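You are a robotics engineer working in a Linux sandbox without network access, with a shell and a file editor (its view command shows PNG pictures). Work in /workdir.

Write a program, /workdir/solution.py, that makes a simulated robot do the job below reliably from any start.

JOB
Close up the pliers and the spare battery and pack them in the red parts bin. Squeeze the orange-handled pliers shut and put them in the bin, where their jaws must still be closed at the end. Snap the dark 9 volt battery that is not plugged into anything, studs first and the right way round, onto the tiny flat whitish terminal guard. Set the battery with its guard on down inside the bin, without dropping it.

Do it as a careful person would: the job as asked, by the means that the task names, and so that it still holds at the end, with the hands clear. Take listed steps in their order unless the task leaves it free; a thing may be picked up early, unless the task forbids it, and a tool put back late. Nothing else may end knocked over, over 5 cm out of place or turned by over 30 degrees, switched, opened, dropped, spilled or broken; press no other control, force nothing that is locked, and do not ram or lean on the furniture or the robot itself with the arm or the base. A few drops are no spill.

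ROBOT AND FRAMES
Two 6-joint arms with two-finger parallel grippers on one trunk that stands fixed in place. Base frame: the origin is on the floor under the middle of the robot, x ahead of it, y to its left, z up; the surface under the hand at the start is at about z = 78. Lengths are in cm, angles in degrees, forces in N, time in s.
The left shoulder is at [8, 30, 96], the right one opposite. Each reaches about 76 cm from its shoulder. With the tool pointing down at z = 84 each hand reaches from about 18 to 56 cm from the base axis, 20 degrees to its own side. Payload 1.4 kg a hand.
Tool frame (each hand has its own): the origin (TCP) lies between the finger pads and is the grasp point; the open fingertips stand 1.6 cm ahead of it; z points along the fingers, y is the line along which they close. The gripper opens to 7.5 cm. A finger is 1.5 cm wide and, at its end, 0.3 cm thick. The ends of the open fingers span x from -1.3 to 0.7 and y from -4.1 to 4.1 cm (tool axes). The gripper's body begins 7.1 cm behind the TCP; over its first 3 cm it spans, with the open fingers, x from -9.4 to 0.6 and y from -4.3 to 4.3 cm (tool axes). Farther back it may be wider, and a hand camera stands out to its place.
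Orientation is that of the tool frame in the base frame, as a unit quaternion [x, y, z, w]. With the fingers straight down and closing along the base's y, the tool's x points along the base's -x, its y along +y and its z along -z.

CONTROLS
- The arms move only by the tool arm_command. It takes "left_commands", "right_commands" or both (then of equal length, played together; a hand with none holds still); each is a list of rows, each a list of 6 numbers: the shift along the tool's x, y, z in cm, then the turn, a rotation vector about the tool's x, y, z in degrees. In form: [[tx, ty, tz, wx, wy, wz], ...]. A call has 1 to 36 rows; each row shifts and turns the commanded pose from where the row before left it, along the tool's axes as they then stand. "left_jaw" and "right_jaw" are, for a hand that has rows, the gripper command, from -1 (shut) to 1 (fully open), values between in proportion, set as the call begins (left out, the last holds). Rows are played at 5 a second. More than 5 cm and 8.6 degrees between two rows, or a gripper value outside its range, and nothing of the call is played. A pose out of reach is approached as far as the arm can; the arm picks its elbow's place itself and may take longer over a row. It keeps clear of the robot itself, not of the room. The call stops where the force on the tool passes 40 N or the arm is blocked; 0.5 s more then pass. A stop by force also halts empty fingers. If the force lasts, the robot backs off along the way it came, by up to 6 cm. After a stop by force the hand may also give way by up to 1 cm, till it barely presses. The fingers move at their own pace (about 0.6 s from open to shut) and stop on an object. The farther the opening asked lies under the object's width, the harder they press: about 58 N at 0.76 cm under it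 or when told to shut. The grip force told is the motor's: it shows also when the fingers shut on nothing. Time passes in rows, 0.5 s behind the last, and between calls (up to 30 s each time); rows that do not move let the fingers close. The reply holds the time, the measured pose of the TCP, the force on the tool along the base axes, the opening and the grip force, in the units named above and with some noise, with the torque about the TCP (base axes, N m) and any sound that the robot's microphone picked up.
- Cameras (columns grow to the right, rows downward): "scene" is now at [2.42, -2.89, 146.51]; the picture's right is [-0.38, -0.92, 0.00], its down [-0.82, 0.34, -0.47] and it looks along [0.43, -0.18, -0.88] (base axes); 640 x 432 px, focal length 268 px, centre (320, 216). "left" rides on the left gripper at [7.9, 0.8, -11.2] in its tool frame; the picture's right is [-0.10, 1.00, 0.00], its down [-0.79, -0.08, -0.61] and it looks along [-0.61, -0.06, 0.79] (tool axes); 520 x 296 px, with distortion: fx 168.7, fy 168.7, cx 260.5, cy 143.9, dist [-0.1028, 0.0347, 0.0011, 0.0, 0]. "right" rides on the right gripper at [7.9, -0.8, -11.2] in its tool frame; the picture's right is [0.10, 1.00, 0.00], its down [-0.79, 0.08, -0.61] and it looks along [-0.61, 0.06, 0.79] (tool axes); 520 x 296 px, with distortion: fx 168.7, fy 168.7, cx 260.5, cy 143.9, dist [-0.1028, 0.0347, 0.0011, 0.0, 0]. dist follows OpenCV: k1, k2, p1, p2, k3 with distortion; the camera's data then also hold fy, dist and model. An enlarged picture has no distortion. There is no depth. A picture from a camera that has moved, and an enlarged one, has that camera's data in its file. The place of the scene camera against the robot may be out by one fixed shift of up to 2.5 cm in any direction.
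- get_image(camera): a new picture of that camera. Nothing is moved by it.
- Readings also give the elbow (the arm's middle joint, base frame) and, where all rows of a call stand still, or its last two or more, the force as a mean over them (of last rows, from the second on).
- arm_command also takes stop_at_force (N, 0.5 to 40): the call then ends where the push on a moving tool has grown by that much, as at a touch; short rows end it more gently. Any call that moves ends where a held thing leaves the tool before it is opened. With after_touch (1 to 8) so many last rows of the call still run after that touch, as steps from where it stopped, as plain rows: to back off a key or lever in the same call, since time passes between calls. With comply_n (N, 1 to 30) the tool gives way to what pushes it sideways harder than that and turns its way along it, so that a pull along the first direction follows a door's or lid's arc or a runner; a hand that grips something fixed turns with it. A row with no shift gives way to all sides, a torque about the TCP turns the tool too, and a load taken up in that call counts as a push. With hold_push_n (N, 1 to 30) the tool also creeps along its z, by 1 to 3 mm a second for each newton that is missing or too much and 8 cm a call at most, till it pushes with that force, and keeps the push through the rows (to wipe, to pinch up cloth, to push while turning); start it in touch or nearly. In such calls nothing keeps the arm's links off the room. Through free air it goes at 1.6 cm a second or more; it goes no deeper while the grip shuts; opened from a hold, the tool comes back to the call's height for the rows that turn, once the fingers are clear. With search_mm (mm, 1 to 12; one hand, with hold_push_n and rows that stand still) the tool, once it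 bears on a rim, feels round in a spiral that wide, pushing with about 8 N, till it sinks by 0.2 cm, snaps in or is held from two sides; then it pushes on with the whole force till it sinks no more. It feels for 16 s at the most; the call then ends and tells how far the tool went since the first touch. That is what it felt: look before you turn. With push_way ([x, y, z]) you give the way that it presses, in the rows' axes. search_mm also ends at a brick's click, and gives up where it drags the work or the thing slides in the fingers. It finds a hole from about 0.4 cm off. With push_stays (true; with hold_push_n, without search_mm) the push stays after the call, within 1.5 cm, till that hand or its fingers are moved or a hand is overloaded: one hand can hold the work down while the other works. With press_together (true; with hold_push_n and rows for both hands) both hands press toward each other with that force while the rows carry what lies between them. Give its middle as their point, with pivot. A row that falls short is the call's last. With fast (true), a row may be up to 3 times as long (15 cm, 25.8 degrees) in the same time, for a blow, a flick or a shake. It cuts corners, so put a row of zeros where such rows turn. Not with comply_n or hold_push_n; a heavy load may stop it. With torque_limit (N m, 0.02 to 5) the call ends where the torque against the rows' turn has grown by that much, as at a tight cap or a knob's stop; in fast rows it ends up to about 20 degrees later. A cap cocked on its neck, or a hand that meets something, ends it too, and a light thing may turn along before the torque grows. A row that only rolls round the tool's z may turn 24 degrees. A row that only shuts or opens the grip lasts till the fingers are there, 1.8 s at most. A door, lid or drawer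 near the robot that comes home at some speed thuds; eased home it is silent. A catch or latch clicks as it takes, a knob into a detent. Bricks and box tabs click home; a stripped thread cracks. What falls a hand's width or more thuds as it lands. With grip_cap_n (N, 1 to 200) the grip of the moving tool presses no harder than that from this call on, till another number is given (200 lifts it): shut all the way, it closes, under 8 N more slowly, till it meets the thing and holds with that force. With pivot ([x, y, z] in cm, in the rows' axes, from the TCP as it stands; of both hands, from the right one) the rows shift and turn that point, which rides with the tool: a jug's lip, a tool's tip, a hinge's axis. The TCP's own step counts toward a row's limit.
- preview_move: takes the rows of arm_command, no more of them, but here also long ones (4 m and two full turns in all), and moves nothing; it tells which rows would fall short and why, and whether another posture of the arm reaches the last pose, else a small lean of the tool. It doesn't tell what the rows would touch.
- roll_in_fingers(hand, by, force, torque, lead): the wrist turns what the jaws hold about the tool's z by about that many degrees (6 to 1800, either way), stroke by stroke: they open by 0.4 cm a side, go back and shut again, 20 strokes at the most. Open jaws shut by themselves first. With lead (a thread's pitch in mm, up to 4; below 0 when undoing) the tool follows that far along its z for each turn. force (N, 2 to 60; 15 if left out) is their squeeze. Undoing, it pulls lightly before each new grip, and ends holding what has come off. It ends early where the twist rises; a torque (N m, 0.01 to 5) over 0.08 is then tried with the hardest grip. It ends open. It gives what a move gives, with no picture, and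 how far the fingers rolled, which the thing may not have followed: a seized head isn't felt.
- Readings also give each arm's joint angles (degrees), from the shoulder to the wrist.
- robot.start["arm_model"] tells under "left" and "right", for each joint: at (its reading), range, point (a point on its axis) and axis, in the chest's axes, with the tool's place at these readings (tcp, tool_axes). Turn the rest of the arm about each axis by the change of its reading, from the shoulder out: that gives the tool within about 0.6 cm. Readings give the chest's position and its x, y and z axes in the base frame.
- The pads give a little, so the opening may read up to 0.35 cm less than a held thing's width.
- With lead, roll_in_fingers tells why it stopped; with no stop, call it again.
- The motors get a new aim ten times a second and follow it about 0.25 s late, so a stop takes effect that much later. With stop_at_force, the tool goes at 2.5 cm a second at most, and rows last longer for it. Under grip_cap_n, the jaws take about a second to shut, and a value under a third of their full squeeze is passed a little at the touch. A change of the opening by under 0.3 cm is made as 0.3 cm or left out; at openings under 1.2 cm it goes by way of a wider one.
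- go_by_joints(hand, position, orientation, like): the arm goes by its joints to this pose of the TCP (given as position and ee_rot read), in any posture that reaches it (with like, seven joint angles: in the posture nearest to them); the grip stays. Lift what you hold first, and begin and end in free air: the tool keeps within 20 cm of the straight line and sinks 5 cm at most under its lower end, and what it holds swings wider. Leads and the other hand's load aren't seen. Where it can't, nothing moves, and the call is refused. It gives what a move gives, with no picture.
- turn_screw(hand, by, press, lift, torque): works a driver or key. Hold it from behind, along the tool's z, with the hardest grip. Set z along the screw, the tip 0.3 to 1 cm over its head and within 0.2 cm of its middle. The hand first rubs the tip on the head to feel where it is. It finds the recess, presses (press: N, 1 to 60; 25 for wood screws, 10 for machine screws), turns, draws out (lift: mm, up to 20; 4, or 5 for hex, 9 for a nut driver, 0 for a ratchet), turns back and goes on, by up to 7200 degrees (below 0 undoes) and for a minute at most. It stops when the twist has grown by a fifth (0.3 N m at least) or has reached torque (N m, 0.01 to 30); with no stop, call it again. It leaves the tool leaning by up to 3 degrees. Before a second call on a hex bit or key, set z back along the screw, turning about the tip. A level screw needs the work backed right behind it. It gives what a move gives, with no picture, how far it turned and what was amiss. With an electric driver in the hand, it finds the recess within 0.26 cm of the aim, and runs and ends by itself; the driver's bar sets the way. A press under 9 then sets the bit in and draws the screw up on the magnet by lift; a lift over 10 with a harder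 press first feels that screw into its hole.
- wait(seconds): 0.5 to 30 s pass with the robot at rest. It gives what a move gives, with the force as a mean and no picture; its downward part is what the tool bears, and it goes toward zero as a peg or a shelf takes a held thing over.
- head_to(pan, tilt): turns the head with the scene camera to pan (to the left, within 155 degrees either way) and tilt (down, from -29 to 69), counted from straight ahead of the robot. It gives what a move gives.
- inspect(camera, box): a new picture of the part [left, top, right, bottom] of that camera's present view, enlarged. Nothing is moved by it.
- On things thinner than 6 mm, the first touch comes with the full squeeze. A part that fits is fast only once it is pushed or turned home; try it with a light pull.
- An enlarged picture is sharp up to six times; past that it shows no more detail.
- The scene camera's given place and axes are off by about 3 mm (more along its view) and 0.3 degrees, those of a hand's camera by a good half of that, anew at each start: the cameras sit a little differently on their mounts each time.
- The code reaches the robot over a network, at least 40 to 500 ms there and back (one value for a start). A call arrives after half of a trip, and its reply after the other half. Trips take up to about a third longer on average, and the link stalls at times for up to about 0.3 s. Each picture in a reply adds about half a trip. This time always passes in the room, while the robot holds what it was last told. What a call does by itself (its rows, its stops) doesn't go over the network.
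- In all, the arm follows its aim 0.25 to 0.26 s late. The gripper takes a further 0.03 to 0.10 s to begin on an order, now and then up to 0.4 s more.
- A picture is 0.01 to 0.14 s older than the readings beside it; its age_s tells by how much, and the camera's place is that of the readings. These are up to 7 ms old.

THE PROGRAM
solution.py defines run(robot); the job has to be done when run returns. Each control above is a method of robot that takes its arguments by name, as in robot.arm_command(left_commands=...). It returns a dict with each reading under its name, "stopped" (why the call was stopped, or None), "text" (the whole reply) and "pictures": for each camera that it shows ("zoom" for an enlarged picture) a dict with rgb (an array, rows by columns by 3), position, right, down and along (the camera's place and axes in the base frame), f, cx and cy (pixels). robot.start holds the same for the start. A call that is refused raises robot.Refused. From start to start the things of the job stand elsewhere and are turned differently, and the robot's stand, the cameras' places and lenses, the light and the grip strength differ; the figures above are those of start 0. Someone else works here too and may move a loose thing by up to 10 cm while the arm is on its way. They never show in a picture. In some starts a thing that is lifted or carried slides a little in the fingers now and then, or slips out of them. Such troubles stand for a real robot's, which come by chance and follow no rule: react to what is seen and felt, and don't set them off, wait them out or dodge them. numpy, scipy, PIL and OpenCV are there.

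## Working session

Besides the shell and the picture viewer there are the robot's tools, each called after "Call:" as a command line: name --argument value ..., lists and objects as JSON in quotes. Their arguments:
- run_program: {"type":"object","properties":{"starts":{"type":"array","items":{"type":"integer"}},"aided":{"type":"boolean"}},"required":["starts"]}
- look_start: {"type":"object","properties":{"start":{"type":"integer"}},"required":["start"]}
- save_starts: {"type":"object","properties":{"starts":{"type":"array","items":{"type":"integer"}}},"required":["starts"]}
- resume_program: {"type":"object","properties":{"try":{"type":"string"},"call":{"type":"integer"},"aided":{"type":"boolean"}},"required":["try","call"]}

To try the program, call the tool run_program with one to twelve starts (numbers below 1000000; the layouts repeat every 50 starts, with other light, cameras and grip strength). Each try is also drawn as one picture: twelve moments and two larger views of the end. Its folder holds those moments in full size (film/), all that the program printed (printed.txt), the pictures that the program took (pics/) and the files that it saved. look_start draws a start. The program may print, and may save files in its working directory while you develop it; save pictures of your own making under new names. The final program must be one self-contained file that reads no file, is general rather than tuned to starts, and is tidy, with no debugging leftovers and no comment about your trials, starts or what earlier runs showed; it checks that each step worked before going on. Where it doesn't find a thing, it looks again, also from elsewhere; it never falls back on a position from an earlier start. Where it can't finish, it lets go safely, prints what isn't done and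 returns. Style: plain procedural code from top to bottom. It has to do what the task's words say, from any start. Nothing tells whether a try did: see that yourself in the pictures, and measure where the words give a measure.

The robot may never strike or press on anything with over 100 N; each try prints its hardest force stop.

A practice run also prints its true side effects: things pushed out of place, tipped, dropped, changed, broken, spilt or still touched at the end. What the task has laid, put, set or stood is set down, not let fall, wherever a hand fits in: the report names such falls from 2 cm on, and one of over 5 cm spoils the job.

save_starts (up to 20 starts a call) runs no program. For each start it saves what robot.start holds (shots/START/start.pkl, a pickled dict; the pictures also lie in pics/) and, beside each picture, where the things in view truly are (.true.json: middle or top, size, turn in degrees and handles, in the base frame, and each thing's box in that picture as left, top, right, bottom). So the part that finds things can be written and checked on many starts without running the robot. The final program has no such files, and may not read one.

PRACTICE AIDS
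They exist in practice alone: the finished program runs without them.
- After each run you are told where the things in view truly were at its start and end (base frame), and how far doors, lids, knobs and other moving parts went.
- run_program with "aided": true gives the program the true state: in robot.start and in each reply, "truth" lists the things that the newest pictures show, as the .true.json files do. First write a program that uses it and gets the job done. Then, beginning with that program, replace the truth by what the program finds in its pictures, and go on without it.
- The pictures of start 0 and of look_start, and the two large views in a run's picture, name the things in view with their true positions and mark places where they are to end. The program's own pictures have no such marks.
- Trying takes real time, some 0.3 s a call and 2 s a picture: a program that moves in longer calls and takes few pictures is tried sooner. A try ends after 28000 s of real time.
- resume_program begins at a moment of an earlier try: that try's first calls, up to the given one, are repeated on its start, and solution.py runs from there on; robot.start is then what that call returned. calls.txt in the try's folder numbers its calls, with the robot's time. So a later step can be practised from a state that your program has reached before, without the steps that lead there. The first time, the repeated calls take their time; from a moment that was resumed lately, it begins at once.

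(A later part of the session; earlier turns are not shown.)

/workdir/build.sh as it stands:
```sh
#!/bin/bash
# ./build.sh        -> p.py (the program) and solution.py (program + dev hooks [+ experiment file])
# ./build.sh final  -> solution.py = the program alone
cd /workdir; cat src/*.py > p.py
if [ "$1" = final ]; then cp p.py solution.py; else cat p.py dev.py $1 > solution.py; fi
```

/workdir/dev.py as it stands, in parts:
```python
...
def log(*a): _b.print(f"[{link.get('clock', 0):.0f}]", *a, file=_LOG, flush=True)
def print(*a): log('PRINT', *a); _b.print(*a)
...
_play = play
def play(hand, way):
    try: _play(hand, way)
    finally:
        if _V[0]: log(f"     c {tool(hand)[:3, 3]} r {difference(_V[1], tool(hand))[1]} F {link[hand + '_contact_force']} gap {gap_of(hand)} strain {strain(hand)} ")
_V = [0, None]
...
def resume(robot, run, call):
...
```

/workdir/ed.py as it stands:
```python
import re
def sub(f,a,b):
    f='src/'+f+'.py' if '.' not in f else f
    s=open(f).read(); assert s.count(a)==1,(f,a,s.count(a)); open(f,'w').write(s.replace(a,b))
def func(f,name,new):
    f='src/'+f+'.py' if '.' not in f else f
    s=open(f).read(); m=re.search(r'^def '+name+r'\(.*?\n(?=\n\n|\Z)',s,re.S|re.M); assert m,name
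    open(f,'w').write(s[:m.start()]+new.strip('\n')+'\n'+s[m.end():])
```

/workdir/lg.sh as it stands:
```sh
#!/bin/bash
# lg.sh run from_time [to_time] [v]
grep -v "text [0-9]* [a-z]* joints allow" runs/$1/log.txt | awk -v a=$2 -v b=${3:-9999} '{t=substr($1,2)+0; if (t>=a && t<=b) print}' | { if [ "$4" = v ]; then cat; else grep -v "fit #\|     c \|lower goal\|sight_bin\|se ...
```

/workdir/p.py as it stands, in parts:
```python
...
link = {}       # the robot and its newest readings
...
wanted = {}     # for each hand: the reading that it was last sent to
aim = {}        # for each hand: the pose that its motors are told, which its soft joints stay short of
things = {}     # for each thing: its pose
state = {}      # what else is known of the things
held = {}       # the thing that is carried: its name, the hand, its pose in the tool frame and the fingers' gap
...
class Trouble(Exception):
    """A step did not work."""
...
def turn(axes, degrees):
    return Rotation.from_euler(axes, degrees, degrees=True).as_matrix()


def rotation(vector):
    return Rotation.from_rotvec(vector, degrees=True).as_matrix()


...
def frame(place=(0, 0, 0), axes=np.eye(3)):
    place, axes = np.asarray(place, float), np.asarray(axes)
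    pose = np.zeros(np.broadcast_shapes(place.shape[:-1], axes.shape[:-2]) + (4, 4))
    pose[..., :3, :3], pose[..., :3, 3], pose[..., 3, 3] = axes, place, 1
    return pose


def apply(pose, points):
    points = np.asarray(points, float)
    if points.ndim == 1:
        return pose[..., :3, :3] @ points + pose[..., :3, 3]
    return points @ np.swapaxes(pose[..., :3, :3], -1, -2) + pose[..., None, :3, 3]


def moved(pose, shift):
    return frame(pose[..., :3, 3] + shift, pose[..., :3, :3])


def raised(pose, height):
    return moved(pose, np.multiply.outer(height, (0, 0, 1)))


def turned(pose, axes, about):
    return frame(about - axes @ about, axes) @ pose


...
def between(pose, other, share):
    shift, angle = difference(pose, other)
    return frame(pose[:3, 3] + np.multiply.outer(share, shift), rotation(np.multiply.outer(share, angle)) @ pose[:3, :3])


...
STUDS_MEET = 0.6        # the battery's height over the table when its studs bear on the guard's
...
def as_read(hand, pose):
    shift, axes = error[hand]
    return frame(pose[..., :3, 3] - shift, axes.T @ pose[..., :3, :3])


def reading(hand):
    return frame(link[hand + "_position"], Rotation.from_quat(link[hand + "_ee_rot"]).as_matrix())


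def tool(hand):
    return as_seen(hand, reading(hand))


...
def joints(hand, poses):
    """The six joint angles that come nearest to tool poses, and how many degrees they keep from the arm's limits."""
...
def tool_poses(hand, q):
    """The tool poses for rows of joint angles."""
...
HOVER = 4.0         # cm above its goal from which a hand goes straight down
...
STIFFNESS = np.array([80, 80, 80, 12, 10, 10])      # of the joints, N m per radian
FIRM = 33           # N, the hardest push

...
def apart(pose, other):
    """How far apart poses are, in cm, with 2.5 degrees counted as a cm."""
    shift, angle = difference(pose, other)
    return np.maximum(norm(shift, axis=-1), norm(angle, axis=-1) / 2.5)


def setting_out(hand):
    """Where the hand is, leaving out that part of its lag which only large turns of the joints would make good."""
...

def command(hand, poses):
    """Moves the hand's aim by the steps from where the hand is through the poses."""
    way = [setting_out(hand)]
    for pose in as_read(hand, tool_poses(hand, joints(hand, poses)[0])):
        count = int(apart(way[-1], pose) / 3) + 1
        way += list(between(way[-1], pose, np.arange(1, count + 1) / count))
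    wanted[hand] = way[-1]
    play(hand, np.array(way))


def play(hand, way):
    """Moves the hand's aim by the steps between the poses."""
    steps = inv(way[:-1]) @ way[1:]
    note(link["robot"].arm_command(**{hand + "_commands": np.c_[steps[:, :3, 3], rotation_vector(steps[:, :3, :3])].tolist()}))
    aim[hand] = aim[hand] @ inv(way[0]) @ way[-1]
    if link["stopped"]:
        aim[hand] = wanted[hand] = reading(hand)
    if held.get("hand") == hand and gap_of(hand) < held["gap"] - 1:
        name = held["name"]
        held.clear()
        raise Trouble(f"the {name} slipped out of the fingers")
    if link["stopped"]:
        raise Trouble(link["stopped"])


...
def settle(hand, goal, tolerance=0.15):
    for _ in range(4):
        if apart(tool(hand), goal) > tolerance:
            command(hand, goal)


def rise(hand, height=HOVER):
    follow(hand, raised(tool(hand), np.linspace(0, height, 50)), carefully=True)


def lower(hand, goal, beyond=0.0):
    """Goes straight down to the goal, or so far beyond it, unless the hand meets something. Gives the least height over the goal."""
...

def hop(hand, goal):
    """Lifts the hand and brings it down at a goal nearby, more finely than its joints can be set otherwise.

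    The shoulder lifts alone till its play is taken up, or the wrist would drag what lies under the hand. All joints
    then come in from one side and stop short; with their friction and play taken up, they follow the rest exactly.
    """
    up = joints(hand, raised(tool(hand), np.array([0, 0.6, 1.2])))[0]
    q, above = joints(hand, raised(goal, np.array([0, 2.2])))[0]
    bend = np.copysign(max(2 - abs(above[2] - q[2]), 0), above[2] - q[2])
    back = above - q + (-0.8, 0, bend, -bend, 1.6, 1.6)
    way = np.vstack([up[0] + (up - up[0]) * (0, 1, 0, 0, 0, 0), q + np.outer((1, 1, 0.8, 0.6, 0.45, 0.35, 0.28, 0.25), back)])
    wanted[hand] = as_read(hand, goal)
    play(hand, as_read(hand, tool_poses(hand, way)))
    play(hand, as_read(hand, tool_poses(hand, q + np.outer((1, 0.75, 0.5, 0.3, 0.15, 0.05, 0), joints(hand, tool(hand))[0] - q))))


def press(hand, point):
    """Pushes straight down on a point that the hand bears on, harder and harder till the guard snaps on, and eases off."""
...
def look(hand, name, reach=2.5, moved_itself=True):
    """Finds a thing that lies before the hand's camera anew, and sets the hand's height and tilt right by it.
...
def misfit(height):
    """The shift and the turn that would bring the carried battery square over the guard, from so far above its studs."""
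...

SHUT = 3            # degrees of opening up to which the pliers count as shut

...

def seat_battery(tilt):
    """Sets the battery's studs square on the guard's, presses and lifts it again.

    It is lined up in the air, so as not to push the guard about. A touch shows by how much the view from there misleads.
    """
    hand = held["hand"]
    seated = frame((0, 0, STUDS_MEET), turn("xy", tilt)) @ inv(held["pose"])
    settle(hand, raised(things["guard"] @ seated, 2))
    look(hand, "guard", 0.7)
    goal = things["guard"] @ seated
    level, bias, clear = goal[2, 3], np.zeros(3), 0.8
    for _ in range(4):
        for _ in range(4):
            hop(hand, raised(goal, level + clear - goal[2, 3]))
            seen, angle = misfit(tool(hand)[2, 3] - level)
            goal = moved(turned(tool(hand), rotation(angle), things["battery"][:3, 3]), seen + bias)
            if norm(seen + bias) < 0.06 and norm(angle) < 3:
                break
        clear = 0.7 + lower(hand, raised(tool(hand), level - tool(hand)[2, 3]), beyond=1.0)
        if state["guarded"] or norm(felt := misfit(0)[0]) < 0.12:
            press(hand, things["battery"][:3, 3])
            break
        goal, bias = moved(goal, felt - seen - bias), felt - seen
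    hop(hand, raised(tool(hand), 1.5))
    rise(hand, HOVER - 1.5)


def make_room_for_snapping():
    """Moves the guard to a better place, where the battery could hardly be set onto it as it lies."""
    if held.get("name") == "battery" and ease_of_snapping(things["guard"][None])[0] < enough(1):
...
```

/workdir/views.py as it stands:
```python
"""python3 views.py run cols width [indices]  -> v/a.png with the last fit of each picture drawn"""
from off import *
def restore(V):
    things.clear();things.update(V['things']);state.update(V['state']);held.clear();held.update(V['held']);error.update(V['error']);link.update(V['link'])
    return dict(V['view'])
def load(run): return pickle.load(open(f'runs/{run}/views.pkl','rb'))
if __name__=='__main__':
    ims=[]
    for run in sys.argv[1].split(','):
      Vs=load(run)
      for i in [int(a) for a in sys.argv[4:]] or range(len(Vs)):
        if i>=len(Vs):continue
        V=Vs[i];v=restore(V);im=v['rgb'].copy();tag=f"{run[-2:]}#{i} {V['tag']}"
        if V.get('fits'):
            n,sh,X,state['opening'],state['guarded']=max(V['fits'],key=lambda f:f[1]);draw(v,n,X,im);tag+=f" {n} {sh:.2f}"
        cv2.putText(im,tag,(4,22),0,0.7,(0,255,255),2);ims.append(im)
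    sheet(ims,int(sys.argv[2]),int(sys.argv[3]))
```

Call:
resume_program --try "022_start39" --call 161 --aided false

```text
start 39: the program ran to its end; ended at 286 s after 43 calls; force stops 0; side effects: battery guard/cap is still touched; picture: runs/024_start39/film.png
truly, at the start (base frame, cm): pliers handle middle [29.7, -6.9, 78.9], turned to 30.0 degrees (shut 0.0, open 30.0); orange combination pliers middle [34.3, -9.7, 78.9], turned -116.0 degrees; battery terminal guard middle [46.1, 12.1, 78.3], turned -6.0 degrees; spare 9 volt battery middle [53.0, 25.0, 80.3], turned -90.0 degrees; short red wire middle [59.5, -21.6, 78.2], turned -116.0 degrees; cream surface socket middle [69.9, 35.8, 80.0], turned -84.0 degrees; red parts bin middle [55.0, -2.0, 84.2], turned 0.0 degrees; light blue cable middle [72.6, -30.9, 78.8]; white cable middle [75.4, -35.0, 79.2]; white triple switch middle [71.9, 9.1, 79.2], turned -93.0 degrees; dark blue cable middle [80.2, -36.0, 78.3]
truly, at the end (base frame, cm): pliers handle middle [29.7, -6.9, 78.9], turned to 30.0 degrees (shut 0.0, open 30.0); orange combination pliers middle [34.3, -9.7, 78.9], turned -116.0 degrees; battery terminal guard middle [41.4, 16.2, 78.3], turned 151.0 degrees; spare 9 volt battery middle [41.6, 16.1, 82.9], turned 151.0 degrees; red parts bin middle [55.0, -2.0, 84.2], turned 0.0 degrees; white triple switch middle [71.9, 9.1, 79.2], turned -93.0 degrees; white switch first rocker middle [73.9, 9.0, 80.4], turned to -7.0 degrees (shut -7.0, open 7.0); light blue cable middle [72.6, -30.9, 78.8]; white cable middle [75.4, -35.0, 79.2]
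truly, parts that move: pliers handle turns from 0 (shut) to 30 (open) degrees: 30 at the start, 30 to 30 on the way, 30 at the end; white switch first rocker turns from -7 (shut) to 7 (open) degrees: -7 at the start, -7 to -7 on the way, -7 at the end
```

```bash
cd /workdir; grep -v "fit #" runs/024_start39/log.txt | cut -c1-200
```

```text
[208]   text 2 taken
[208]   text 3 taken
[208]   text 4 taken
[214] q [-22.56  30.17  94.89  58.09  -9.71  96.49] back [-0.8  -1.59 -2.84  4.43  1.6   1.6 ]
[217] slow [ 0.12 -0.12  0.28 -0.05 -0.22 -0.36  0.22 -0.12 -0.08]
[220] slow [ 0.12 -0.04  0.28 -0.04 -0.14 -0.46  0.34  0.11 -0.32]
[223] slow [-0.03 -0.1   0.14 -0.07 -0.35  0.18 -0.12 -0.21 -0.08]
[226] slow [ 0.19 -0.08  0.26 -0.02  0.09 -0.77  0.51  0.02 -0.13]
[229] slow [ 0.08 -0.07  0.11  0.04 -0.12 -0.1  -0.06 -0.2  -0.08]
[232] slow [ 0.21 -0.08  0.27  0.06 -0.05 -0.59  0.3  -0.11 -0.06]
[235] slow [ 0.14  0.    0.14  0.18 -0.08 -0.23  0.06 -0.2   0.06]
[238] slow [ 0.22 -0.09  0.28 -0.02 -0.03 -0.65  0.35  0.05  0.01]
[241] slow [ 0.24 -0.11  0.32  0.03 -0.02 -0.77  0.44 -0.11 -0.09]
[241] slow MEAN [ 0.14 -0.08  0.23  0.01 -0.1  -0.42  0.23 -0.08 -0.09] STD [0.08 0.04 0.07 0.07 0.12 0.3  0.21 0.11 0.1 ]
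[243] even [ 0.26 -0.14  0.28 -0.04  0.04 -0.75  0.27 -0.03 -0.34]
[245] even [ 0.18 -0.06  0.25 -0.01 -0.1  -0.46  0.24  0.05  0.02]
[247] even [ 0.2  -0.1   0.26 -0.13 -0.14 -0.41  0.04  0.21 -0.44]
[249] even [ 0.22 -0.08  0.2   0.01 -0.17 -0.24 -0.19 -0.01 -0.3 ]
[251] even [ 0.13 -0.11  0.17 -0.17 -0.03 -0.36  0.03  0.19 -0.56]
[252] even [ 0.18 -0.11  0.24 -0.04 -0.11 -0.42  0.08 -0.03 -0.44]
[254] even [ 0.19 -0.1   0.17 -0.16 -0.14 -0.2  -0.25  0.31 -0.48]
[256] even [ 0.18 -0.12  0.18 -0.08  0.16 -0.69  0.35  0.02 -0.19]
[258] even [ 0.18 -0.04  0.2  -0.08 -0.09 -0.34  0.02  0.29 -0.32]
[258] even MEAN [ 0.19 -0.1   0.22 -0.08 -0.06 -0.43  0.07  0.11 -0.34] STD [0.03 0.03 0.04 0.06 0.1  0.18 0.19 0.13 0.16]
[260] fast [ 0.2  -0.08  0.19  0.04 -0.13 -0.29 -0.11 -0.09 -0.25]
[262] fast [ 0.13 -0.14  0.29 -0.13 -0.38 -0.13 -0.1  -0.   -0.28]
[263] fast [ 0.14 -0.16  0.36 -0.2  -0.21 -0.54  0.31  0.12 -0.5 ]
[265] fast [ 0.13 -0.22  0.17 -0.23 -0.2  -0.12 -0.32 -0.02 -0.54]
[266] fast [ 0.17 -0.21  0.47 -0.27 -0.36 -0.59  0.34  0.15 -0.42]
[268] fast [ 0.25 -0.17  0.31 -0.06 -0.09 -0.64  0.2  -0.09 -0.2 ]
[269] fast [ 0.28 -0.21  0.26 -0.16  0.05 -0.72  0.16  0.07 -0.15]
[271] fast [ 0.3  -0.18  0.3  -0.06 -0.11 -0.58 -0.   -0.07 -0.21]
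[272] fast [ 0.29 -0.08  0.24  0.04  0.3  -1.05  0.59  0.03 -0.07]
[272] fast MEAN [ 0.21 -0.16  0.29 -0.11 -0.13 -0.52  0.12  0.01 -0.29] STD [0.07 0.05 0.09 0.11 0.19 0.28 0.26 0.08 0.15]
[274] one [ 0.31 -0.21  0.34 -0.12 -0.14 -0.63 -0.01  0.02 -0.45]
[275] one [ 0.35 -0.29  0.42 -0.28  0.08 -1.15  0.46  0.15 -0.43]
[277] one [ 0.24 -0.28  0.31 -0.15 -0.17 -0.53 -0.05 -0.24 -0.46]
[278] one [ 0.18 -0.31  0.24 -0.23 -0.19 -0.31 -0.26 -0.24 -0.64]
[280] one [ 0.27 -0.39  0.43 -0.32 -0.19 -0.77  0.14 -0.15 -0.49]
[281] one [ 0.19 -0.29  0.26 -0.2  -0.23 -0.3  -0.21 -0.24 -0.35]
[283] one [ 0.3  -0.22  0.2  -0.06 -0.08 -0.39 -0.31 -0.14 -0.23]
[284] one [ 0.34 -0.31  0.23 -0.24  0.05 -0.65 -0.19  0.01 -0.41]
[286] one [ 0.25 -0.17  0.19 -0.01  0.07 -0.6   0.08 -0.18 -0.05]
[286] one MEAN [ 0.27 -0.27  0.29 -0.18 -0.09 -0.59 -0.04 -0.11 -0.39] STD [0.06 0.06 0.08 0.1  0.12 0.25 0.23 0.13 0.16]
[286] END calls 43 real 203 cpu 2 {'wait': (1, 2.6), 'get_image': (3, 1.24), 'inspect': (1, 1.72), 'arm_command': (38, 5.08)}
[286]   truth bin None yNone tNone
[286]   truth battery None yNone tNone
[286]   truth guard None yNone tNone
[286]   truth pliers None yNone tNone
```

```bash
cd /workdir; cp -r src bak/src_c3; python - <<'EOF'
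from ed import *
func('d_motion','command','''
def command(hand, poses):
    """Moves the hand's aim by the steps from where the hand is through the poses."""
    way = [setting_out(hand), *as_read(hand, tool_poses(hand, joints(hand, poses)[0]))]
    wanted[hand] = way[-1]
    play(hand, way)
''')
sub('d_motion','''def play(hand, way):
    """Moves the hand's aim by the steps between the poses."""
    steps = inv(way[:-1]) @ way[1:]
''','''def play(hand, poses):
    """Moves the hand's aim by the steps between the poses."""
    way = [poses[0]]
    for pose in poses[1:]:
        count = int(apart(way[-1], pose) / 3) + 1
        way += list(between(way[-1], pose, np.arange(1, count + 1) / count))
    steps = inv(way[:-1]) @ way[1:]
''')
func('d_motion','hop','''
def hop(hand, goal):
    """Lifts the hand and brings it down at a goal nearby; from the end of one hop the next is exact to some tenths of a mm.

    The shoulder lifts alone till its play is taken up, or the wrist would drag what lies under the hand. All joints
    then come in from one side at an even pace, so that their friction and play leave them alike each time.
    """
    up = joints(hand, raised(tool(hand), np.array([0, 0.6, 1.2])))[0]
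    q, above = joints(hand, raised(goal, np.array([0, 2.5])))[0]
    bend = np.copysign(max(2 - abs(above[2] - q[2]), 0), above[2] - q[2])
    descent = np.outer((1, 1, 0.8, 0.6, 0.4, 0.2, 0), above - q) + np.outer((1, 1, 0.75, 0.5, 0.25, 0, 0), (-0.8, 0, bend, -bend, 1.6, 1.6))
    wanted[hand] = as_read(hand, goal)
    play(hand, as_read(hand, tool_poses(hand, np.vstack([up[0] + (up - up[0]) * (0, 1, 0, 0, 0, 0), q + descent]))))
''')
func('f_job','seat_battery','''
def seat_battery(tilt):
    """Sets the battery's studs square on the guard's, presses and lifts it again.

    Once touched, the guard goes along with the battery, so that has to land in the right place. Each landing
    is aimed by a look from just above, and by how far the landings before it were out.
    """
    hand = held["hand"]
    seated = frame((0, 0, STUDS_MEET), turn("xy", tilt)) @ inv(held["pose"])
    settle(hand, raised(things["guard"] @ seated, 2))
    look(hand, "guard", 0.7)
    lower(hand, things["guard"] @ seated, beyond=1.0)
    level, bias = tool(hand)[2, 3], np.zeros(3)
    for landing in range(LANDINGS):
        if state["guarded"]:
            break
        hop(hand, raised(tool(hand), 1.4))
        height = tool(hand)[2, 3] - level
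        shift, angle = misfit(height)
        hop(hand, moved(turned(tool(hand), rotation(angle), things["battery"][:3, 3]), shift + bias - (0, 0, height + 0.35)))
        miss = misfit(0)[0]
        log('MISS', miss[:2], 'z', round(tool(hand)[2, 3] - level, 2), 'bias', bias[:2])
        bias += miss / (1 + landing / 2)
        if norm(miss) < NEAR:
            press(hand, things["battery"][:3, 3])
            break
    hop(hand, raised(tool(hand), 1.5))
    rise(hand, HOVER - 1.5)
''')
sub('f_job','SHUT = 3 ','LANDINGS, NEAR = 6, 0.18\nSHUT = 3 ')
EOF
sed -i 's/^def play(hand, way):\n    try/XX/' dev.py
cat > x6.py <<'EOF'
def experiment(robot):
    global LANDINGS, NEAR
    resume(robot, '022_start39', 147)
    LANDINGS, NEAR = 10, 0
    seat_battery((0, 0))
EOF
./build.sh x6.py
```

```text
(no output)
```

Call:
resume_program --try "022_start39" --call 147 --aided true

```text
start 39: the program ran to its end; ended at 230 s after 38 calls; force stops 0; side effects: battery guard/cap is still touched; picture: runs/025_start39/film.png
truly, at the start (base frame, cm): pliers handle middle [29.7, -6.9, 78.9], turned to 30.0 degrees (shut 0.0, open 30.0); orange combination pliers middle [34.3, -9.7, 78.9], turned -116.0 degrees; battery terminal guard middle [46.1, 12.1, 78.3], turned -6.0 degrees; spare 9 volt battery middle [53.0, 25.0, 80.3], turned -90.0 degrees; short red wire middle [59.5, -21.6, 78.2], turned -116.0 degrees; cream surface socket middle [69.9, 35.8, 80.0], turned -84.0 degrees; red parts bin middle [55.0, -2.0, 84.2], turned 0.0 degrees; light blue cable middle [72.6, -30.9, 78.8]; white cable middle [75.4, -35.0, 79.2]; white triple switch middle [71.9, 9.1, 79.2], turned -93.0 degrees; dark blue cable middle [80.2, -36.0, 78.3]
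truly, at the end (base frame, cm): pliers handle middle [29.7, -6.9, 78.9], turned to 30.0 degrees (shut 0.0, open 30.0); orange combination pliers middle [34.3, -9.7, 78.9], turned -116.0 degrees; battery terminal guard middle [41.1, 16.1, 78.3], turned 129.0 degrees; spare 9 volt battery middle [41.3, 15.7, 85.0], turned 129.0 degrees; red parts bin middle [55.0, -2.0, 84.2], turned 0.0 degrees; white triple switch middle [71.9, 9.1, 79.2], turned -93.0 degrees; single-stripped white lead middle [71.5, 3.7, 78.2], turned -168.0 degrees; light blue cable middle [72.6, -30.9, 78.8]; white cable middle [75.4, -35.0, 79.2]
truly, parts that move: pliers handle turns from 0 (shut) to 30 (open) degrees: 30 at the start, 30 to 30 on the way, 30 at the end; white switch first rocker turns from -7 (shut) to 7 (open) degrees: -7 at the start, -7 to -7 on the way, -7 at the end
Traceback (most recent call last):
  File "solution.py", line 1365, in run
    try: (globals().get('experiment') or _run)(_Robot(robot))
         ~~~~~~~~~~~~~~~~~~~~~~~~~~~~~~~~~~~~~^^^^^^^^^^^^^^^
  File "solution.py", line 1384, in experiment
    seat_battery((0, 0))
    ~~~~~~~~~~~~^^^^^^^^
  File "solution.py", line 1218, in seat_battery
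    miss = misfit(0)[0]
           ~~~~~~^^^
  File "solution.py", line 1332, in g
    r = f(*a, **k)
  File "solution.py", line 1049, in misfit
    raise Trouble("the guard cannot be seen under the battery")
<run_path>.Trouble: the guard cannot be seen under the battery
```

```bash
cd /workdir; W=200 ./lg.sh 025_start39 0 999 v | grep -v "text " | head -70
```

```text
[192] fit #1 left guard 0.99 moved [0.03 0.09 0.22] [0. 0.01 1.35]
[192] look -> left guard [41.75 14.72 78. ] y150.9 t0.0 err [ 0.15 -1.86 -0.2 ] [-1.57 -2.31 -0.13] TRUE [41.4, 16.2, 78.3] y151.0 t0
[192] lower goal [41.77 15.08 83.42]
[194] c [41.77 15.34 84.26] r [ 0.26 0.41 -0.4 ] F [1.6, 0.0, 0.4] gap 2.53 strain [-0.15 -0.35 0.36] 
[195] c [41.71 14.99 83.87] r [-0.06 0.13 0.15] F [5.3, -1.9, -0.6] gap 2.53 strain [-0.09 -0.26 0.45] 
[196] c [41.7 14.97 83.76] r [-0.1 -0.02 0.17] F [-0.4, 0.5, -0.1] gap 2.53 strain [-0.02 -0.16 0.26] 
[196] c [41.86 15. 83.71] r [-0.19 -0.35 0.04] F [0.2, -0.2, 1.9] gap 2.53 strain [-0.11 -0.09 0.01] 
[197] c [41.75 14.99 83.42] r [-0.19 -0.36 -0.06] F [0.9, 0.0, 1.3] gap 2.53 strain [-0.09 -0. 0. ] 
[198] c [41.69 15.05 83.17] r [ 0.04 0.17 -0.01] F [-2.6, 0.8, 0.3] gap 2.53 strain [-0.03 0.02 -0.05] 
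[199] c [41.72 15.07 83.16] r [-0.06 0.11 -0.01] F [-4.0, 1.6, 2.5] gap 2.53 strain [ 0.02 0.03 -0.34] 
[200] c [41.74 15.06 83.15] r [-0.06 0.13 0.15] F [-4.9, 1.6, 4.0] gap 2.53 strain [ 0.05 0.04 -0.62] 
[201] c [41.77 15.11 83.12] r [-0.06 0.13 0.15] F [-2.2, 0.7, 6.4] gap 2.53 strain [ 0.06 0. -0.88] 
[202] c [41.75 14.99 83.18] r [-0.01 0.01 -0.1 ] F [-1.1, 0.5, 2.7] gap 2.53 strain [ 0.08 0.08 -0.35] 
[202] lower -> left height -0.30 off [-0.02 -0.09 -0.24] [-0.01 0.01 -0.1 ] F [-1.1, 0.5, 2.7]
[205] fit #2 left battery 0.75 moved [-0.01 -0.02 -0.05] [-0.09 -0.18 -0.07]
[205] fit #2 left guard 0.89 moved [-0.09 -0.03 0. ] [0. 0. 0.07]
[205] misfit -> h 1.00 off [-0.11 -0.08] yaw 1.1 F [-2.7, 0.4, 0.7] TRUE [41.5, 16.3, 81.9] y150.0 t1 [41.4, 16.1, 78.3] y151.0 t0
[208] fit #3 left battery 0.75 moved [-0.03 0.03 0.01] [ 0.16 0.04 -0.01]
[208] fit #3 left guard 0.95 moved [-0.09 -0.01 0. ] [0. 0. 0.12]
[208] misfit -> h 0.00 off [-0.19 -0.14] yaw -0.0 F [1.1, -0.6, 4.7] TRUE [41.5, 16.3, 80.9] y151.0 t1 [41.3, 16.1, 78.3] y151.0 t0
[208] MISS [-0.19 -0.14] z -0.01 bias [0. 0.]
[211] fit #4 left battery 0.78 moved [-0.01 -0.01 0.01] [ 0.04 -0.05 0.01]
[211] fit #4 left guard 0.86 moved [-0.08 0.01 0. ] [ 0. 0. -0.06]
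[211] misfit -> h 1.12 off [-0.13 -0.05] yaw -0.1 F [-1.8, 1.4, 1.5] TRUE [41.4, 16.2, 82.1] y151.0 t1 [41.3, 16.1, 78.3] y151.0 t0
[214] fit #5 left battery 0.78 moved [ 0.02 -0.12 -0.07] [-0.41 -0.43 -0.05]
[214] fit #5 left guard 0.91 moved [0.08 0.04 0. ] [ 0. 0. -11.82]
[214] misfit -> h 0.00 off [ 0.01 -0.01] yaw -21.8 F [-0.8, -0.2, 3.5] TRUE [41.5, 16.0, 81.0] y152.0 t4 [41.5, 15.9, 78.3] y129.0 t0
[214] MISS [ 0.01 -0.01] z -0.04 bias [-0.19 -0.14]
[217] fit #6 left battery 0.85 moved [0.03 0.01 0.03] [-0.23 -0.14 0.12]
[217] fit #6 left guard 1.00 moved [-0.02 0.03 0. ] [ 0. 0. -0.]
[217] misfit -> h 1.05 off [-0.03 0.19] yaw -22.0 F [-0.3, 0.4, 2.9] TRUE [41.2, 16.1, 82.0] y152.0 t3 [41.1, 16.1, 78.3] y129.0 t0
[221] fit #7 left battery 0.76 moved [-0.02 -0.01 -0. ] [-0.16 0.02 0.07]
[221] fit #7 left guard 0.92 moved [-0.03 0.05 0. ] [ 0. 0. -0.13]
[221] misfit -> h 0.00 off [-0.05 0.36] yaw -2.2 F [1.3, -0.8, 4.8] TRUE [41.2, 15.9, 81.0] y132.0 t3 [41.1, 16.1, 78.3] y129.0 t0
[221] MISS [-0.05 0.36] z -0.07 bias [-0.18 -0.15]
[224] fit #8 left battery 0.83 moved [-0.01 -0. 0.06] [-0.28 0.31 0.07]
[224] fit #8 left guard 0.98 moved [-0.07 0.01 0. ] [ 0. 0. -0.17]
[224] misfit -> h 1.01 off [0.22 0.36] yaw -2.5 F [0.5, 0.1, 1.6] TRUE [40.9, 15.9, 82.0] y132.0 t3 [41.1, 16.1, 78.3] y129.0 t0
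[225] fit #9 left battery 0.85 moved [ 0.02 -0.01 0.02] [-0.32 0.2 0.08]
[225] fit #9 left guard 0.74 moved [ 0.03 -0.06 -0. ] [ 0. 0. -0.1]
[225] misfit -> h 0.00 off [0.82 0.36] yaw -1.1 F [-0.7, 0.3, -1.4] TRUE [40.9, 16.2, 82.0] y131.0 t3 [41.1, 16.1, 78.3] y129.0 t0
[225] MISS [0.82 0.36] z 1.04 bias [-0.21 0.03]
[227] fit #10 left battery 1.00 moved [ 0.04 -0.01 0.05] [-0.2 0.05 -0.02]
[227] fit #10 left guard 1.00 moved [0.04 0.06 0. ] [-0. 0. 0.29]
[227] misfit -> h 3.91 off [0.26 0.48] yaw 0.6 F [0.0, 0.1, -3.3] TRUE [40.9, 15.8, 84.9] y129.0 t2 [41.1, 16.1, 78.3] y129.0 t0
[229] fit #11 left battery 1.00 moved [-0.03 0.03 -0.02] [-0.13 0.15 0.05]
[229] fit #11 left guard 0.00 moved [0. 0. 0.] [ 0. -0. -0.]
[229] Traceback (most recent call last):
 File "solution.py", line 1365, in run
 try: (globals().get('experiment') or _run)(_Robot(robot))
 ~~~~~~~~~~~~~~~~~~~~~~~~~~~~~~~~~~~~~^^^^^^^^^^^^^^^
 File "solution.py", line 1384, in experiment
 seat_battery((0, 0))
 ~~~~~~~~~~~~^^^^^^^^
 File "solution.py", line 1218, in seat_battery
 miss = misfit(0)[0]
 ~~~~~~^^^
 File "solution.py", line 1332, in g
 r = f(*a, **k)
 File "solution.py", line 1049, in misfit
 raise Trouble("the guard cannot be seen under the battery")
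<run_path>.Trouble: the guard cannot be seen under the battery

[229] END calls 38 real 95 cpu 3 {'wait': (1, 2.61), 'get_image': (3, 1.06), 'inspect': (12, 0.8), 'arm_command': (22, 3.49)}
[229] truth bin [55.0, -2.0, 84.2] y0.0 t0
[229] truth battery [41.3, 15.7, 85.0] y129.0 t2
[229] truth guard [41.1, 16.1, 78.3] y129.0 t0
[229] truth pliers [34.3, -9.7, 78.9] y-116.0 t0 pivot [31.3, -13.0, 78.9] open 30.0
```

```bash
cd /workdir; grep "text " runs/025_start39/log.txt | cut -c1-400 | tail; python - <<'EOF'
import pickle
V=pickle.load(open('runs/025_start39/views.pkl','rb'))
for i,v in enumerate(V): print(i,v['call'],v['link']['left_joint angles'],v['link']['left_position'],[l for l in v['link']['text'].split('\n') if 'allow' in l or 'short' in l or 'reach' in l])
EOF
```

```text
[188]   text 2 taken
[188]   text 3 taken
[188]   text 4 taken
[224]   text 33 left hand out of reach, approached as far as the arm can: row 3 (row 3: joint 6 at its end (1 is at the shoulder); short by 0.4 cm and 3.0 degrees)
[225]   text 35 left hand out of reach, approached as far as the arm can: row 4 (row 4: joint 6 at its end (1 is at the shoulder); short by 0.9 cm and 1.0 degrees)
[227]   text 37 left hand out of reach, approached as far as the arm can: row 3 (row 3: joint 6 at its end (1 is at the shoulder); short by 1.2 cm and 2.0 degrees)
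0 5 [22.4, 30.3, 0.0, 89.7, 64.0, 81.1, -97.7] [42.16, 16.97, 87.26] []
1 8 [21.1, 31.3, 0.0, 92.8, 59.7, 79.8, -99.5] [42.35, 17.38, 85.29] ["left joints allow a turn about the tool's z of: [10.0, -220.0]"]
2 20 [22.5, 31.2, 0.0, 95.2, 57.2, 80.3, -97.6] [41.7, 16.84, 84.38] ["left joints allow a turn about the tool's z of: [20.0, -220.0]"]
3 22 [22.5, 31.9, 0.0, 96.6, 54.7, 80.1, -96.3] [41.65, 16.77, 83.37] ["left joints allow a turn about the tool's z of: [20.0, -220.0]"]
4 24 [22.7, 31.0, 0.0, 95.2, 57.1, 80.3, -96.1] [41.59, 16.73, 84.5] ["left joints allow a turn about the tool's z of: [20.0, -220.0]"]
5 26 [23.1, 31.6, 0.0, 97.1, 53.9, 80.5, -95.9] [41.63, 16.52, 83.34] ["left joints allow a turn about the tool's z of: [20.0, -220.0]"]
6 28 [23.0, 30.4, 0.0, 96.3, 56.3, 80.2, -95.8] [41.31, 16.58, 84.43] ["left joints allow a turn about the tool's z of: [20.0, -220.0]"]
7 30 [23.0, 31.8, 0.0, 96.9, 58.0, 81.0, -116.1] [41.36, 16.43, 83.31] ["left joints allow a turn about the tool's z of: [0.0, -240.0]"]
8 32 [22.9, 30.2, 0.0, 96.7, 59.7, 80.9, -116.1] [41.14, 16.52, 84.39] ["left joints allow a turn about the tool's z of: [0.0, -240.0]"]
9 34 [23.0, 30.2, 0.0, 96.7, 60.4, 81.4, -117.6] [40.97, 16.66, 84.42] ['left hand out of reach, approached as far as the arm can: row 3 (row 3: joint 6 at its end (1 is at the shoulder); short by 0.4 cm and 3.0 degrees)', "left joints allow a turn about the tool's z of: [0.0, -240.0]"]
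10 36 [24.2, 28.0, 0.0, 93.1, 65.9, 83.0, -117.7] [40.95, 16.28, 87.29] ['left hand out of reach, approached as far as the arm can: row 4 (row 4: joint 6 at its end (1 is at the shoulder); short by 0.9 cm and 1.0 degrees)', "left joints allow a turn about the tool's z of: [0.0, -240.0]"]
11 38 [24.5, 27.7, 0.0, 93.4, 64.7, 83.7, -117.7] [41.36, 16.13, 87.38] ['left hand out of reach, approached as far as the arm can: row 3 (row 3: joint 6 at its end (1 is at the shoulder); short by 1.2 cm and 2.0 degrees)', "left joints allow a turn about the tool's z of: [0.0, -240.0]"]
```

```bash
cd /workdir; python views.py 025_start39 3 520 2 3 4 5 6 7
```

```text
(no output)
```

View /workdir/v/a.png

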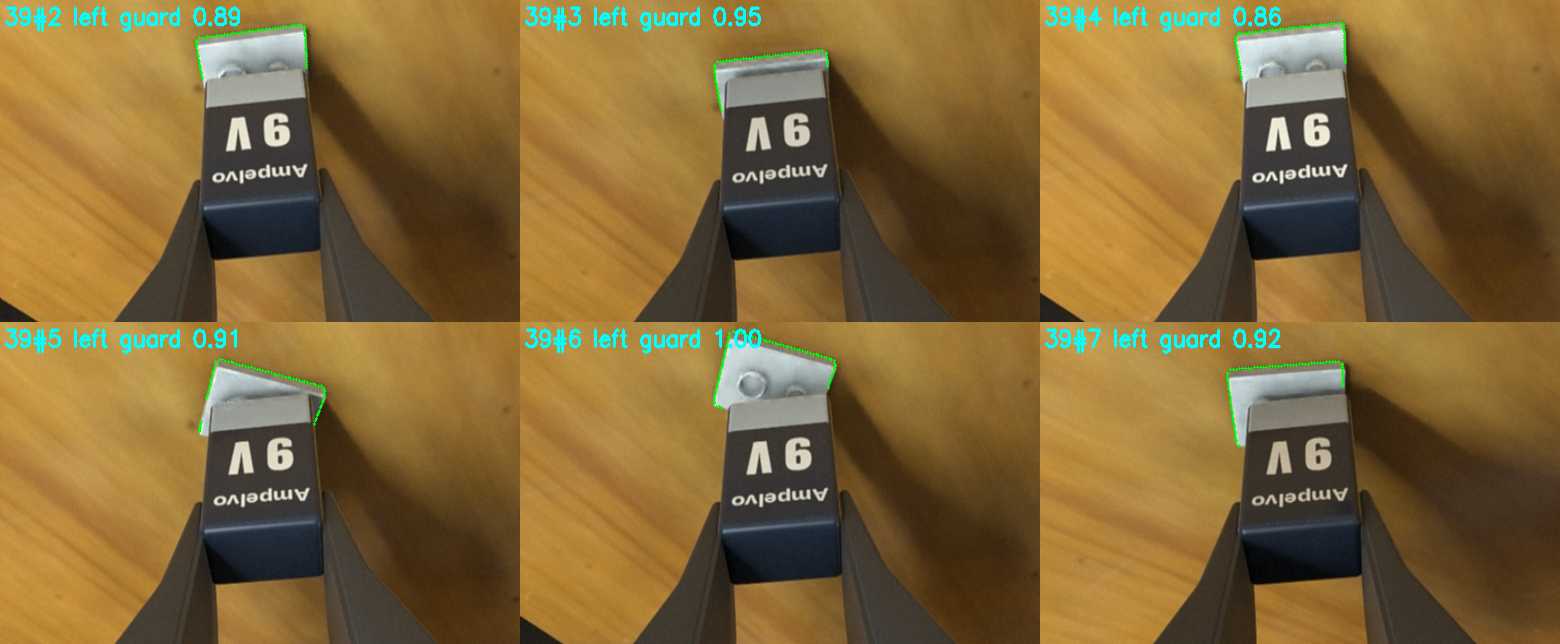

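```bash
cd /workdir; python - <<'EOF'
from ed import *
func('d_motion','hop','''
def hop(hand, goal):
    """Lifts the hand and brings it down at a goal nearby; from the end of one hop the next is exact to some tenths of a mm.

    The shoulder lifts alone till its play is taken up, or the wrist would drag what lies under the hand. All joints
    then come in from one side at an even pace, so that their friction and play leave them alike each time.
    """
    up = joints(hand, raised(tool(hand), np.array([0, 0.6, 1.2])))[0]
    q, above = joints(hand, raised(goal, np.array([0, 2.2])))[0]
    bend = np.copysign(max(2 - abs(above[2] - q[2]), 0), above[2] - q[2])
    descent = np.outer((1, 1, 0.75, 0.5, 0.25, 0), above - q + (-0.8, 0, bend, -bend, 1.6, 1.6))
    wanted[hand] = as_read(hand, goal)
    play(hand, as_read(hand, tool_poses(hand, np.vstack([up[0] + (up - up[0]) * SHOULDER, q + descent]))))


def nodded(hand, depths):
    """The tool's poses as the shoulder alone takes it down by these depths."""
    q = joints(hand, tool(hand))[0]
    heights = tool_poses(hand, q + np.outer((0, 1), SHOULDER))[:, 2, 3]
    return tool_poses(hand, q + np.outer(depths, SHOULDER) / (heights[0] - heights[1]))
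''')
sub('d_motion','FIRM = 33 ','SHOULDER = np.array([0, 1, 0, 0, 0, 0])\nFIRM = 33 ')
sub('d_motion','''    if link["stopped"]:
        aim[hand] = wanted[hand] = reading(hand)
''','''    stopped = link["stopped"] or "out of reach" in link["text"] and f"the {hand} arm is at the end of its reach"
    if stopped:
        aim[hand] = wanted[hand] = reading(hand)
''')
sub('d_motion','''    if link["stopped"]:
        raise Trouble(link["stopped"])
''','''    if stopped:
        raise Trouble(stopped)
''')
func('f_job','seat_battery','''
def seat_battery(offset):
    """Sets the battery's studs on the guard's, off by so much, presses and lifts it again.

    Once touched, the guard goes along with the battery. So a first touch only tells its height; the battery is then
    lined up just above it, and comes down by the shoulder alone, whose arc is known.
    """
    hand = held["hand"]
    seated = frame((0, 0, STUDS_MEET)) @ inv(held["pose"])
    settle(hand, raised(things["guard"] @ seated, 2))
    look(hand, "guard", 0.7)
    lower(hand, things["guard"] @ seated, beyond=1.0)
    level = tool(hand)[2, 3]
    for _ in range(LANDINGS):
        goal = raised(tool(hand), 1.4)
        for _ in range(0 if state["guarded"] else 8):
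            hop(hand, goal)
            height = tool(hand)[2, 3] - level
            shift, angle = misfit(height)
            start, end = apply(nodded(hand, (0, 1)), held["pose"][:3, 3])
            arc = (end - start) * (1, 1, 0)
            if 0.15 < height < 0.55 and norm(shift + offset - arc * height) < 0.06 and norm(angle) < 2.5:
                break
            goal = moved(turned(tool(hand), rotation(angle), things["battery"][:3, 3]), shift + offset - arc * 0.35 + (0, 0, 0.35 - height))
        play(hand, as_read(hand, nodded(hand, np.linspace(0, height + 0.25, 4))))
        miss = misfit(0)[0]
        log('MISS', miss[:2], 'z', round(tool(hand)[2, 3] - level, 2), 'arc', arc[:2])
        if NEAR: press(hand, things["battery"][:3, 3])
    hop(hand, raised(tool(hand), 1.5))
    rise(hand, HOVER - 1.5)
''')
EOF
cat > x6.py <<'EOF'
def experiment(robot):
    global LANDINGS, NEAR
    resume(robot, '022_start39', 147)
    LANDINGS, NEAR = 5, 0
    seat_battery(np.zeros(3))
EOF
./build.sh x6.py
```

```text
(no output)
```

Call:
resume_program --try "022_start39" --call 147 --aided true

```text
start 39: the program ran to its end; ended at 269 s after 70 calls; force stops 0; side effects: battery guard/cap is still touched; picture: runs/026_start39/film.png
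truly, at the start (base frame, cm): pliers handle middle [29.7, -6.9, 78.9], turned to 30.0 degrees (shut 0.0, open 30.0); orange combination pliers middle [34.3, -9.7, 78.9], turned -116.0 degrees; battery terminal guard middle [46.1, 12.1, 78.3], turned -6.0 degrees; spare 9 volt battery middle [53.0, 25.0, 80.3], turned -90.0 degrees; short red wire middle [59.5, -21.6, 78.2], turned -116.0 degrees; cream surface socket middle [69.9, 35.8, 80.0], turned -84.0 degrees; red parts bin middle [55.0, -2.0, 84.2], turned 0.0 degrees; light blue cable middle [72.6, -30.9, 78.8]; white cable middle [75.4, -35.0, 79.2]; white triple switch middle [71.9, 9.1, 79.2], turned -93.0 degrees; dark blue cable middle [80.2, -36.0, 78.3]
truly, at the end (base frame, cm): pliers handle middle [29.7, -6.9, 78.9], turned to 30.0 degrees (shut 0.0, open 30.0); orange combination pliers middle [34.3, -9.7, 78.9], turned -116.0 degrees; battery terminal guard middle [40.4, 16.6, 78.3], turned 148.0 degrees; spare 9 volt battery middle [40.7, 16.5, 84.5], turned 148.0 degrees; red parts bin middle [55.0, -2.0, 84.2], turned 0.0 degrees; white triple switch middle [71.9, 9.1, 79.2], turned -93.0 degrees; single-stripped white lead middle [71.5, 3.7, 78.2], turned -168.0 degrees; light blue cable middle [72.6, -30.9, 78.8]; white cable middle [75.4, -35.0, 79.2]
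truly, parts that move: pliers handle turns from 0 (shut) to 30 (open) degrees: 30 at the start, 30 to 30 on the way, 30 at the end; white switch first rocker turns from -7 (shut) to 7 (open) degrees: -7 at the start, -7 to -7 on the way, -7 at the end
```

```bash
cd /workdir; W=200 ./lg.sh 026_start39 0 999 | grep -v "text " | head -70
```

```text
[192] look -> left guard [41.74 14.71 78. ] y150.9 t0.0 err [ 0.15 -1.86 -0.15] [-1.57 -2.31 -0.13] TRUE [41.4, 16.2, 78.3] y151.0 t0
[202] lower -> left height -0.22 off [ 0.28 -0.19 -0.14] [-0.14 -0.49 -0.39] F [-0.4, 1.3, 0.8]
[205] misfit -> h 1.22 off [-0.35 0.23] yaw 1.3 F [-3.6, 1.0, 0.6] TRUE [41.8, 16.1, 82.2] y150.0 t2 [41.5, 16.1, 78.3] y151.0 t0
[207] misfit -> h 0.43 off [-0.2 -0.04] yaw 0.0 F [0.1, -0.5, 0.9] TRUE [41.6, 16.3, 81.4] y151.0 t2 [41.5, 16.1, 78.3] y151.0 t0
[210] misfit -> h 0.25 off [-0.06 0.14] yaw -0.1 F [-0.2, 0.1, 0.7] TRUE [41.5, 16.1, 81.3] y151.0 t2 [41.5, 16.1, 78.3] y151.0 t0
[213] misfit -> h 0.38 off [-0.31 0.11] yaw -0.1 F [0.9, -0.8, 1.9] TRUE [41.8, 16.1, 81.4] y151.0 t2 [41.5, 16.1, 78.3] y151.0 t0
[216] misfit -> h 0.42 off [-0.13 -0.05] yaw 0.0 F [0.2, -0.7, 1.4] TRUE [41.6, 16.3, 81.4] y151.0 t2 [41.5, 16.1, 78.3] y151.0 t0
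[218] misfit -> h 0.29 off [-0.25 0.05] yaw 0.1 F [1.9, -0.5, 1.0] TRUE [41.7, 16.2, 81.3] y151.0 t2 [41.5, 16.1, 78.3] y151.0 t0
[221] misfit -> h 0.38 off [-0.11 -0.01] yaw 0.0 F [0.2, 0.0, 0.8] TRUE [41.5, 16.2, 81.4] y151.0 t2 [41.5, 16.1, 78.3] y151.0 t0
[224] misfit -> h 0.29 off [-0.1 0.19] yaw -0.3 F [0.4, -0.2, 1.1] TRUE [41.5, 16.0, 81.3] y152.0 t2 [41.5, 16.1, 78.3] y151.0 t0
[226] misfit -> h 0.00 off [ 0.03 -0.1 ] yaw -3.3 F [-7.3, 2.0, 1.5] TRUE [41.4, 16.2, 80.9] y152.0 t2 [41.4, 16.1, 78.3] y148.0 t0
[226] MISS [ 0.03 -0.1 ] z -0.15 arc [-0.45 0.19]
[228] misfit -> h 1.28 off [-0.06 0.21] yaw -3.3 F [-0.2, -1.4, 1.6] TRUE [41.3, 16.1, 82.3] y151.0 t1 [41.2, 16.2, 78.3] y148.0 t0
[231] misfit -> h 0.14 off [-0.07 -0.04] yaw 0.2 F [-0.5, 0.5, 0.7] TRUE [41.3, 16.4, 81.1] y148.0 t1 [41.2, 16.2, 78.3] y148.0 t0
[234] misfit -> h 0.52 off [-0.21 0.12] yaw -0.1 F [0.2, -0.7, 1.8] TRUE [41.4, 16.2, 81.5] y148.0 t1 [41.2, 16.2, 78.3] y148.0 t0
[236] misfit -> h 0.00 off [ 0.05 -0.11] yaw -0.2 F [-3.3, 0.7, 1.5] TRUE [41.2, 16.3, 80.9] y149.0 t1 [41.2, 16.3, 78.3] y148.0 t0
[236] MISS [ 0.05 -0.11] z -0.12 arc [-0.45 0.19]
[238] misfit -> h 1.01 off [-0.07 0.05] yaw 0.1 F [0.2, -0.5, 1.3] TRUE [41.2, 16.3, 82.0] y148.0 t1 [41.1, 16.3, 78.3] y148.0 t0
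[241] misfit -> h 0.39 off [-0.13 0.03] yaw -0.0 F [0.4, 0.5, 0.7] TRUE [41.3, 16.3, 81.3] y148.0 t1 [41.1, 16.3, 78.3] y148.0 t0
[244] misfit -> h 0.37 off [-0.17 0.13] yaw 0.1 F [-0.8, 0.3, 1.8] TRUE [41.3, 16.2, 81.3] y148.0 t1 [41.1, 16.3, 78.3] y148.0 t0
[247] misfit -> h 0.40 off [-0.15 0.05] yaw -0.0 F [0.4, -0.5, 1.2] TRUE [41.3, 16.3, 81.4] y148.0 t1 [41.1, 16.3, 78.3] y148.0 t0
[248] misfit -> h 0.00 off [ 0.05 -0.09] yaw -0.0 F [-3.5, 0.2, 1.6] TRUE [41.1, 16.4, 80.9] y148.0 t2 [41.0, 16.4, 78.3] y148.0 t0
[248] MISS [ 0.05 -0.09] z -0.1 arc [-0.45 0.19]
[251] misfit -> h 1.12 off [-0.2 0.01] yaw 0.1 F [-2.4, 1.7, 1.2] TRUE [41.1, 16.5, 82.0] y148.0 t2 [40.9, 16.5, 78.3] y148.0 t0
[254] misfit -> h 0.29 off [-0.1 0.05] yaw -0.1 F [3.9, -1.7, -0.1] TRUE [41.0, 16.4, 81.2] y148.0 t2 [40.9, 16.5, 78.3] y148.0 t0
[256] misfit -> h 0.00 off [-0.04 -0.04] yaw -0.1 F [-2.1, 0.5, 2.2] TRUE [40.9, 16.4, 80.9] y148.0 t2 [40.8, 16.4, 78.3] y148.0 t0
[256] MISS [-0.04 -0.04] z -0.07 arc [-0.46 0.19]
[259] misfit -> h 1.20 off [-0.13 0.07] yaw -0.4 F [-0.4, 0.1, 0.9] TRUE [40.9, 16.5, 82.1] y149.0 t3 [40.7, 16.5, 78.3] y148.0 t0
[261] misfit -> h 0.41 off [-0.19 0.04] yaw 0.1 F [0.2, -0.7, 1.4] TRUE [40.9, 16.4, 81.3] y148.0 t3 [40.7, 16.5, 78.3] y148.0 t0
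[263] misfit -> h 0.00 off [-0.02 -0.04] yaw 0.1 F [-4.9, 0.9, 2.8] TRUE [40.7, 16.5, 80.9] y148.0 t3 [40.6, 16.5, 78.3] y148.0 t0
[263] MISS [-0.02 -0.04] z -0.01 arc [-0.46 0.19]
[269] END calls 70 real 179 cpu 5 {'wait': (1, 2.72), 'get_image': (3, 0.96), 'inspect': (26, 0.81), 'arm_command': (40, 3.68)}
[269] truth bin [55.0, -2.0, 84.2] y0.0 t0
[269] truth battery [40.7, 16.5, 84.5] y148.0 t3
[269] truth guard [40.4, 16.6, 78.3] y148.0 t0
[269] truth pliers [34.3, -9.7, 78.9] y-116.0 t0 pivot [31.3, -13.0, 78.9] open 30.0
```

```bash
cd /workdir; python - <<'EOF'
from ed import *
func('f_job','seat_battery','''
def line_up(level, offset):
    """Hops till the shoulder's arc would land the battery's studs on the guard's, off by so much. Gives the height left."""
    hand = held["hand"]
    goal = raised(tool(hand), 1.4)
    for count in range(12):
        hop(hand, goal)
        height = tool(hand)[2, 3] - level
        shift, angle = misfit(height)
        start, end = apply(nodded(hand, (0, 1)), held["pose"][:3, 3])
        miss = (shift + offset - (end - start) * height) * (1, 1, 0)
        if height < 0.55 and norm(miss) < 0.07 and norm(angle) < 2.5:
            break
        goal = turned(tool(hand), rotation(angle), things["battery"][:3, 3])
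        goal = moved(goal, (miss + (end - start) * (height - 0.35)) * (1 if count < 2 else 0.6))
    return height


def seat_battery(offset):
    """Sets the battery's studs on the guard's, presses and lifts it again.

    Once touched, the guard goes along with the battery. So a first touch only tells its height, and the battery is
    lined up just above that.
    """
    hand = held["hand"]
    seated = frame((0, 0, STUDS_MEET)) @ inv(held["pose"])
    settle(hand, raised(things["guard"] @ seated, 2))
    look(hand, "guard", 0.7)
    lower(hand, things["guard"] @ seated, beyond=1.0)
    if not state["guarded"]:
        height = line_up(tool(hand)[2, 3], offset)
        play(hand, as_read(hand, nodded(hand, np.linspace(0, height + 0.1, 4))))
        log('MISS', misfit(0)[0][:2])
        press(hand, things["battery"][:3, 3])
    hop(hand, raised(tool(hand), 1.5))
    rise(hand, HOVER - 1.5)
''')
sub('f_job','LANDINGS, NEAR = 6, 0.18\n','')
EOF
cat t15.py t25.py; ./build.sh
```

```text
from views import *
import glob
ims=[]
for run in sorted(sum([glob.glob(f'runs/{r}*') for r in sys.argv[1].split(',')],[])):
  run=run[5:]
  for i,V in enumerate(load(run)):
    if V['held'].get('name')=='battery' and V['tag'] not in ('scene',V['held']['hand']) and V['link'][V['tag']+'_finger_gap']<2:
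        v=restore(V);im=v['rgb'].copy();draw(v,'battery',things['battery'],im)
        u=project(v,apply(things['battery'],(0.635,0,0)));cv2.circle(im,tuple(u.astype(int)),6,(255,0,0),2)
        cv2.putText(im,f"{run} #{i}",(4,22),0,0.7,(0,255,255),2);ims.append(im)
sheet(ims,4,390)
from views import *
import glob
np.set_printoptions(precision=2)
for run in sorted(sum([glob.glob(f'runs/{r}*') for r in sys.argv[1].split(',')],[])):
  for i,V in enumerate(load(run[5:])):
    if V['held'].get('name')=='battery' and V['tag'] not in ('scene',V['held']['hand']) and V['link'][V['tag']+'_finger_gap']<2:
        v=restore(V);print(np.array(read_studs(v)),end=' ')
```

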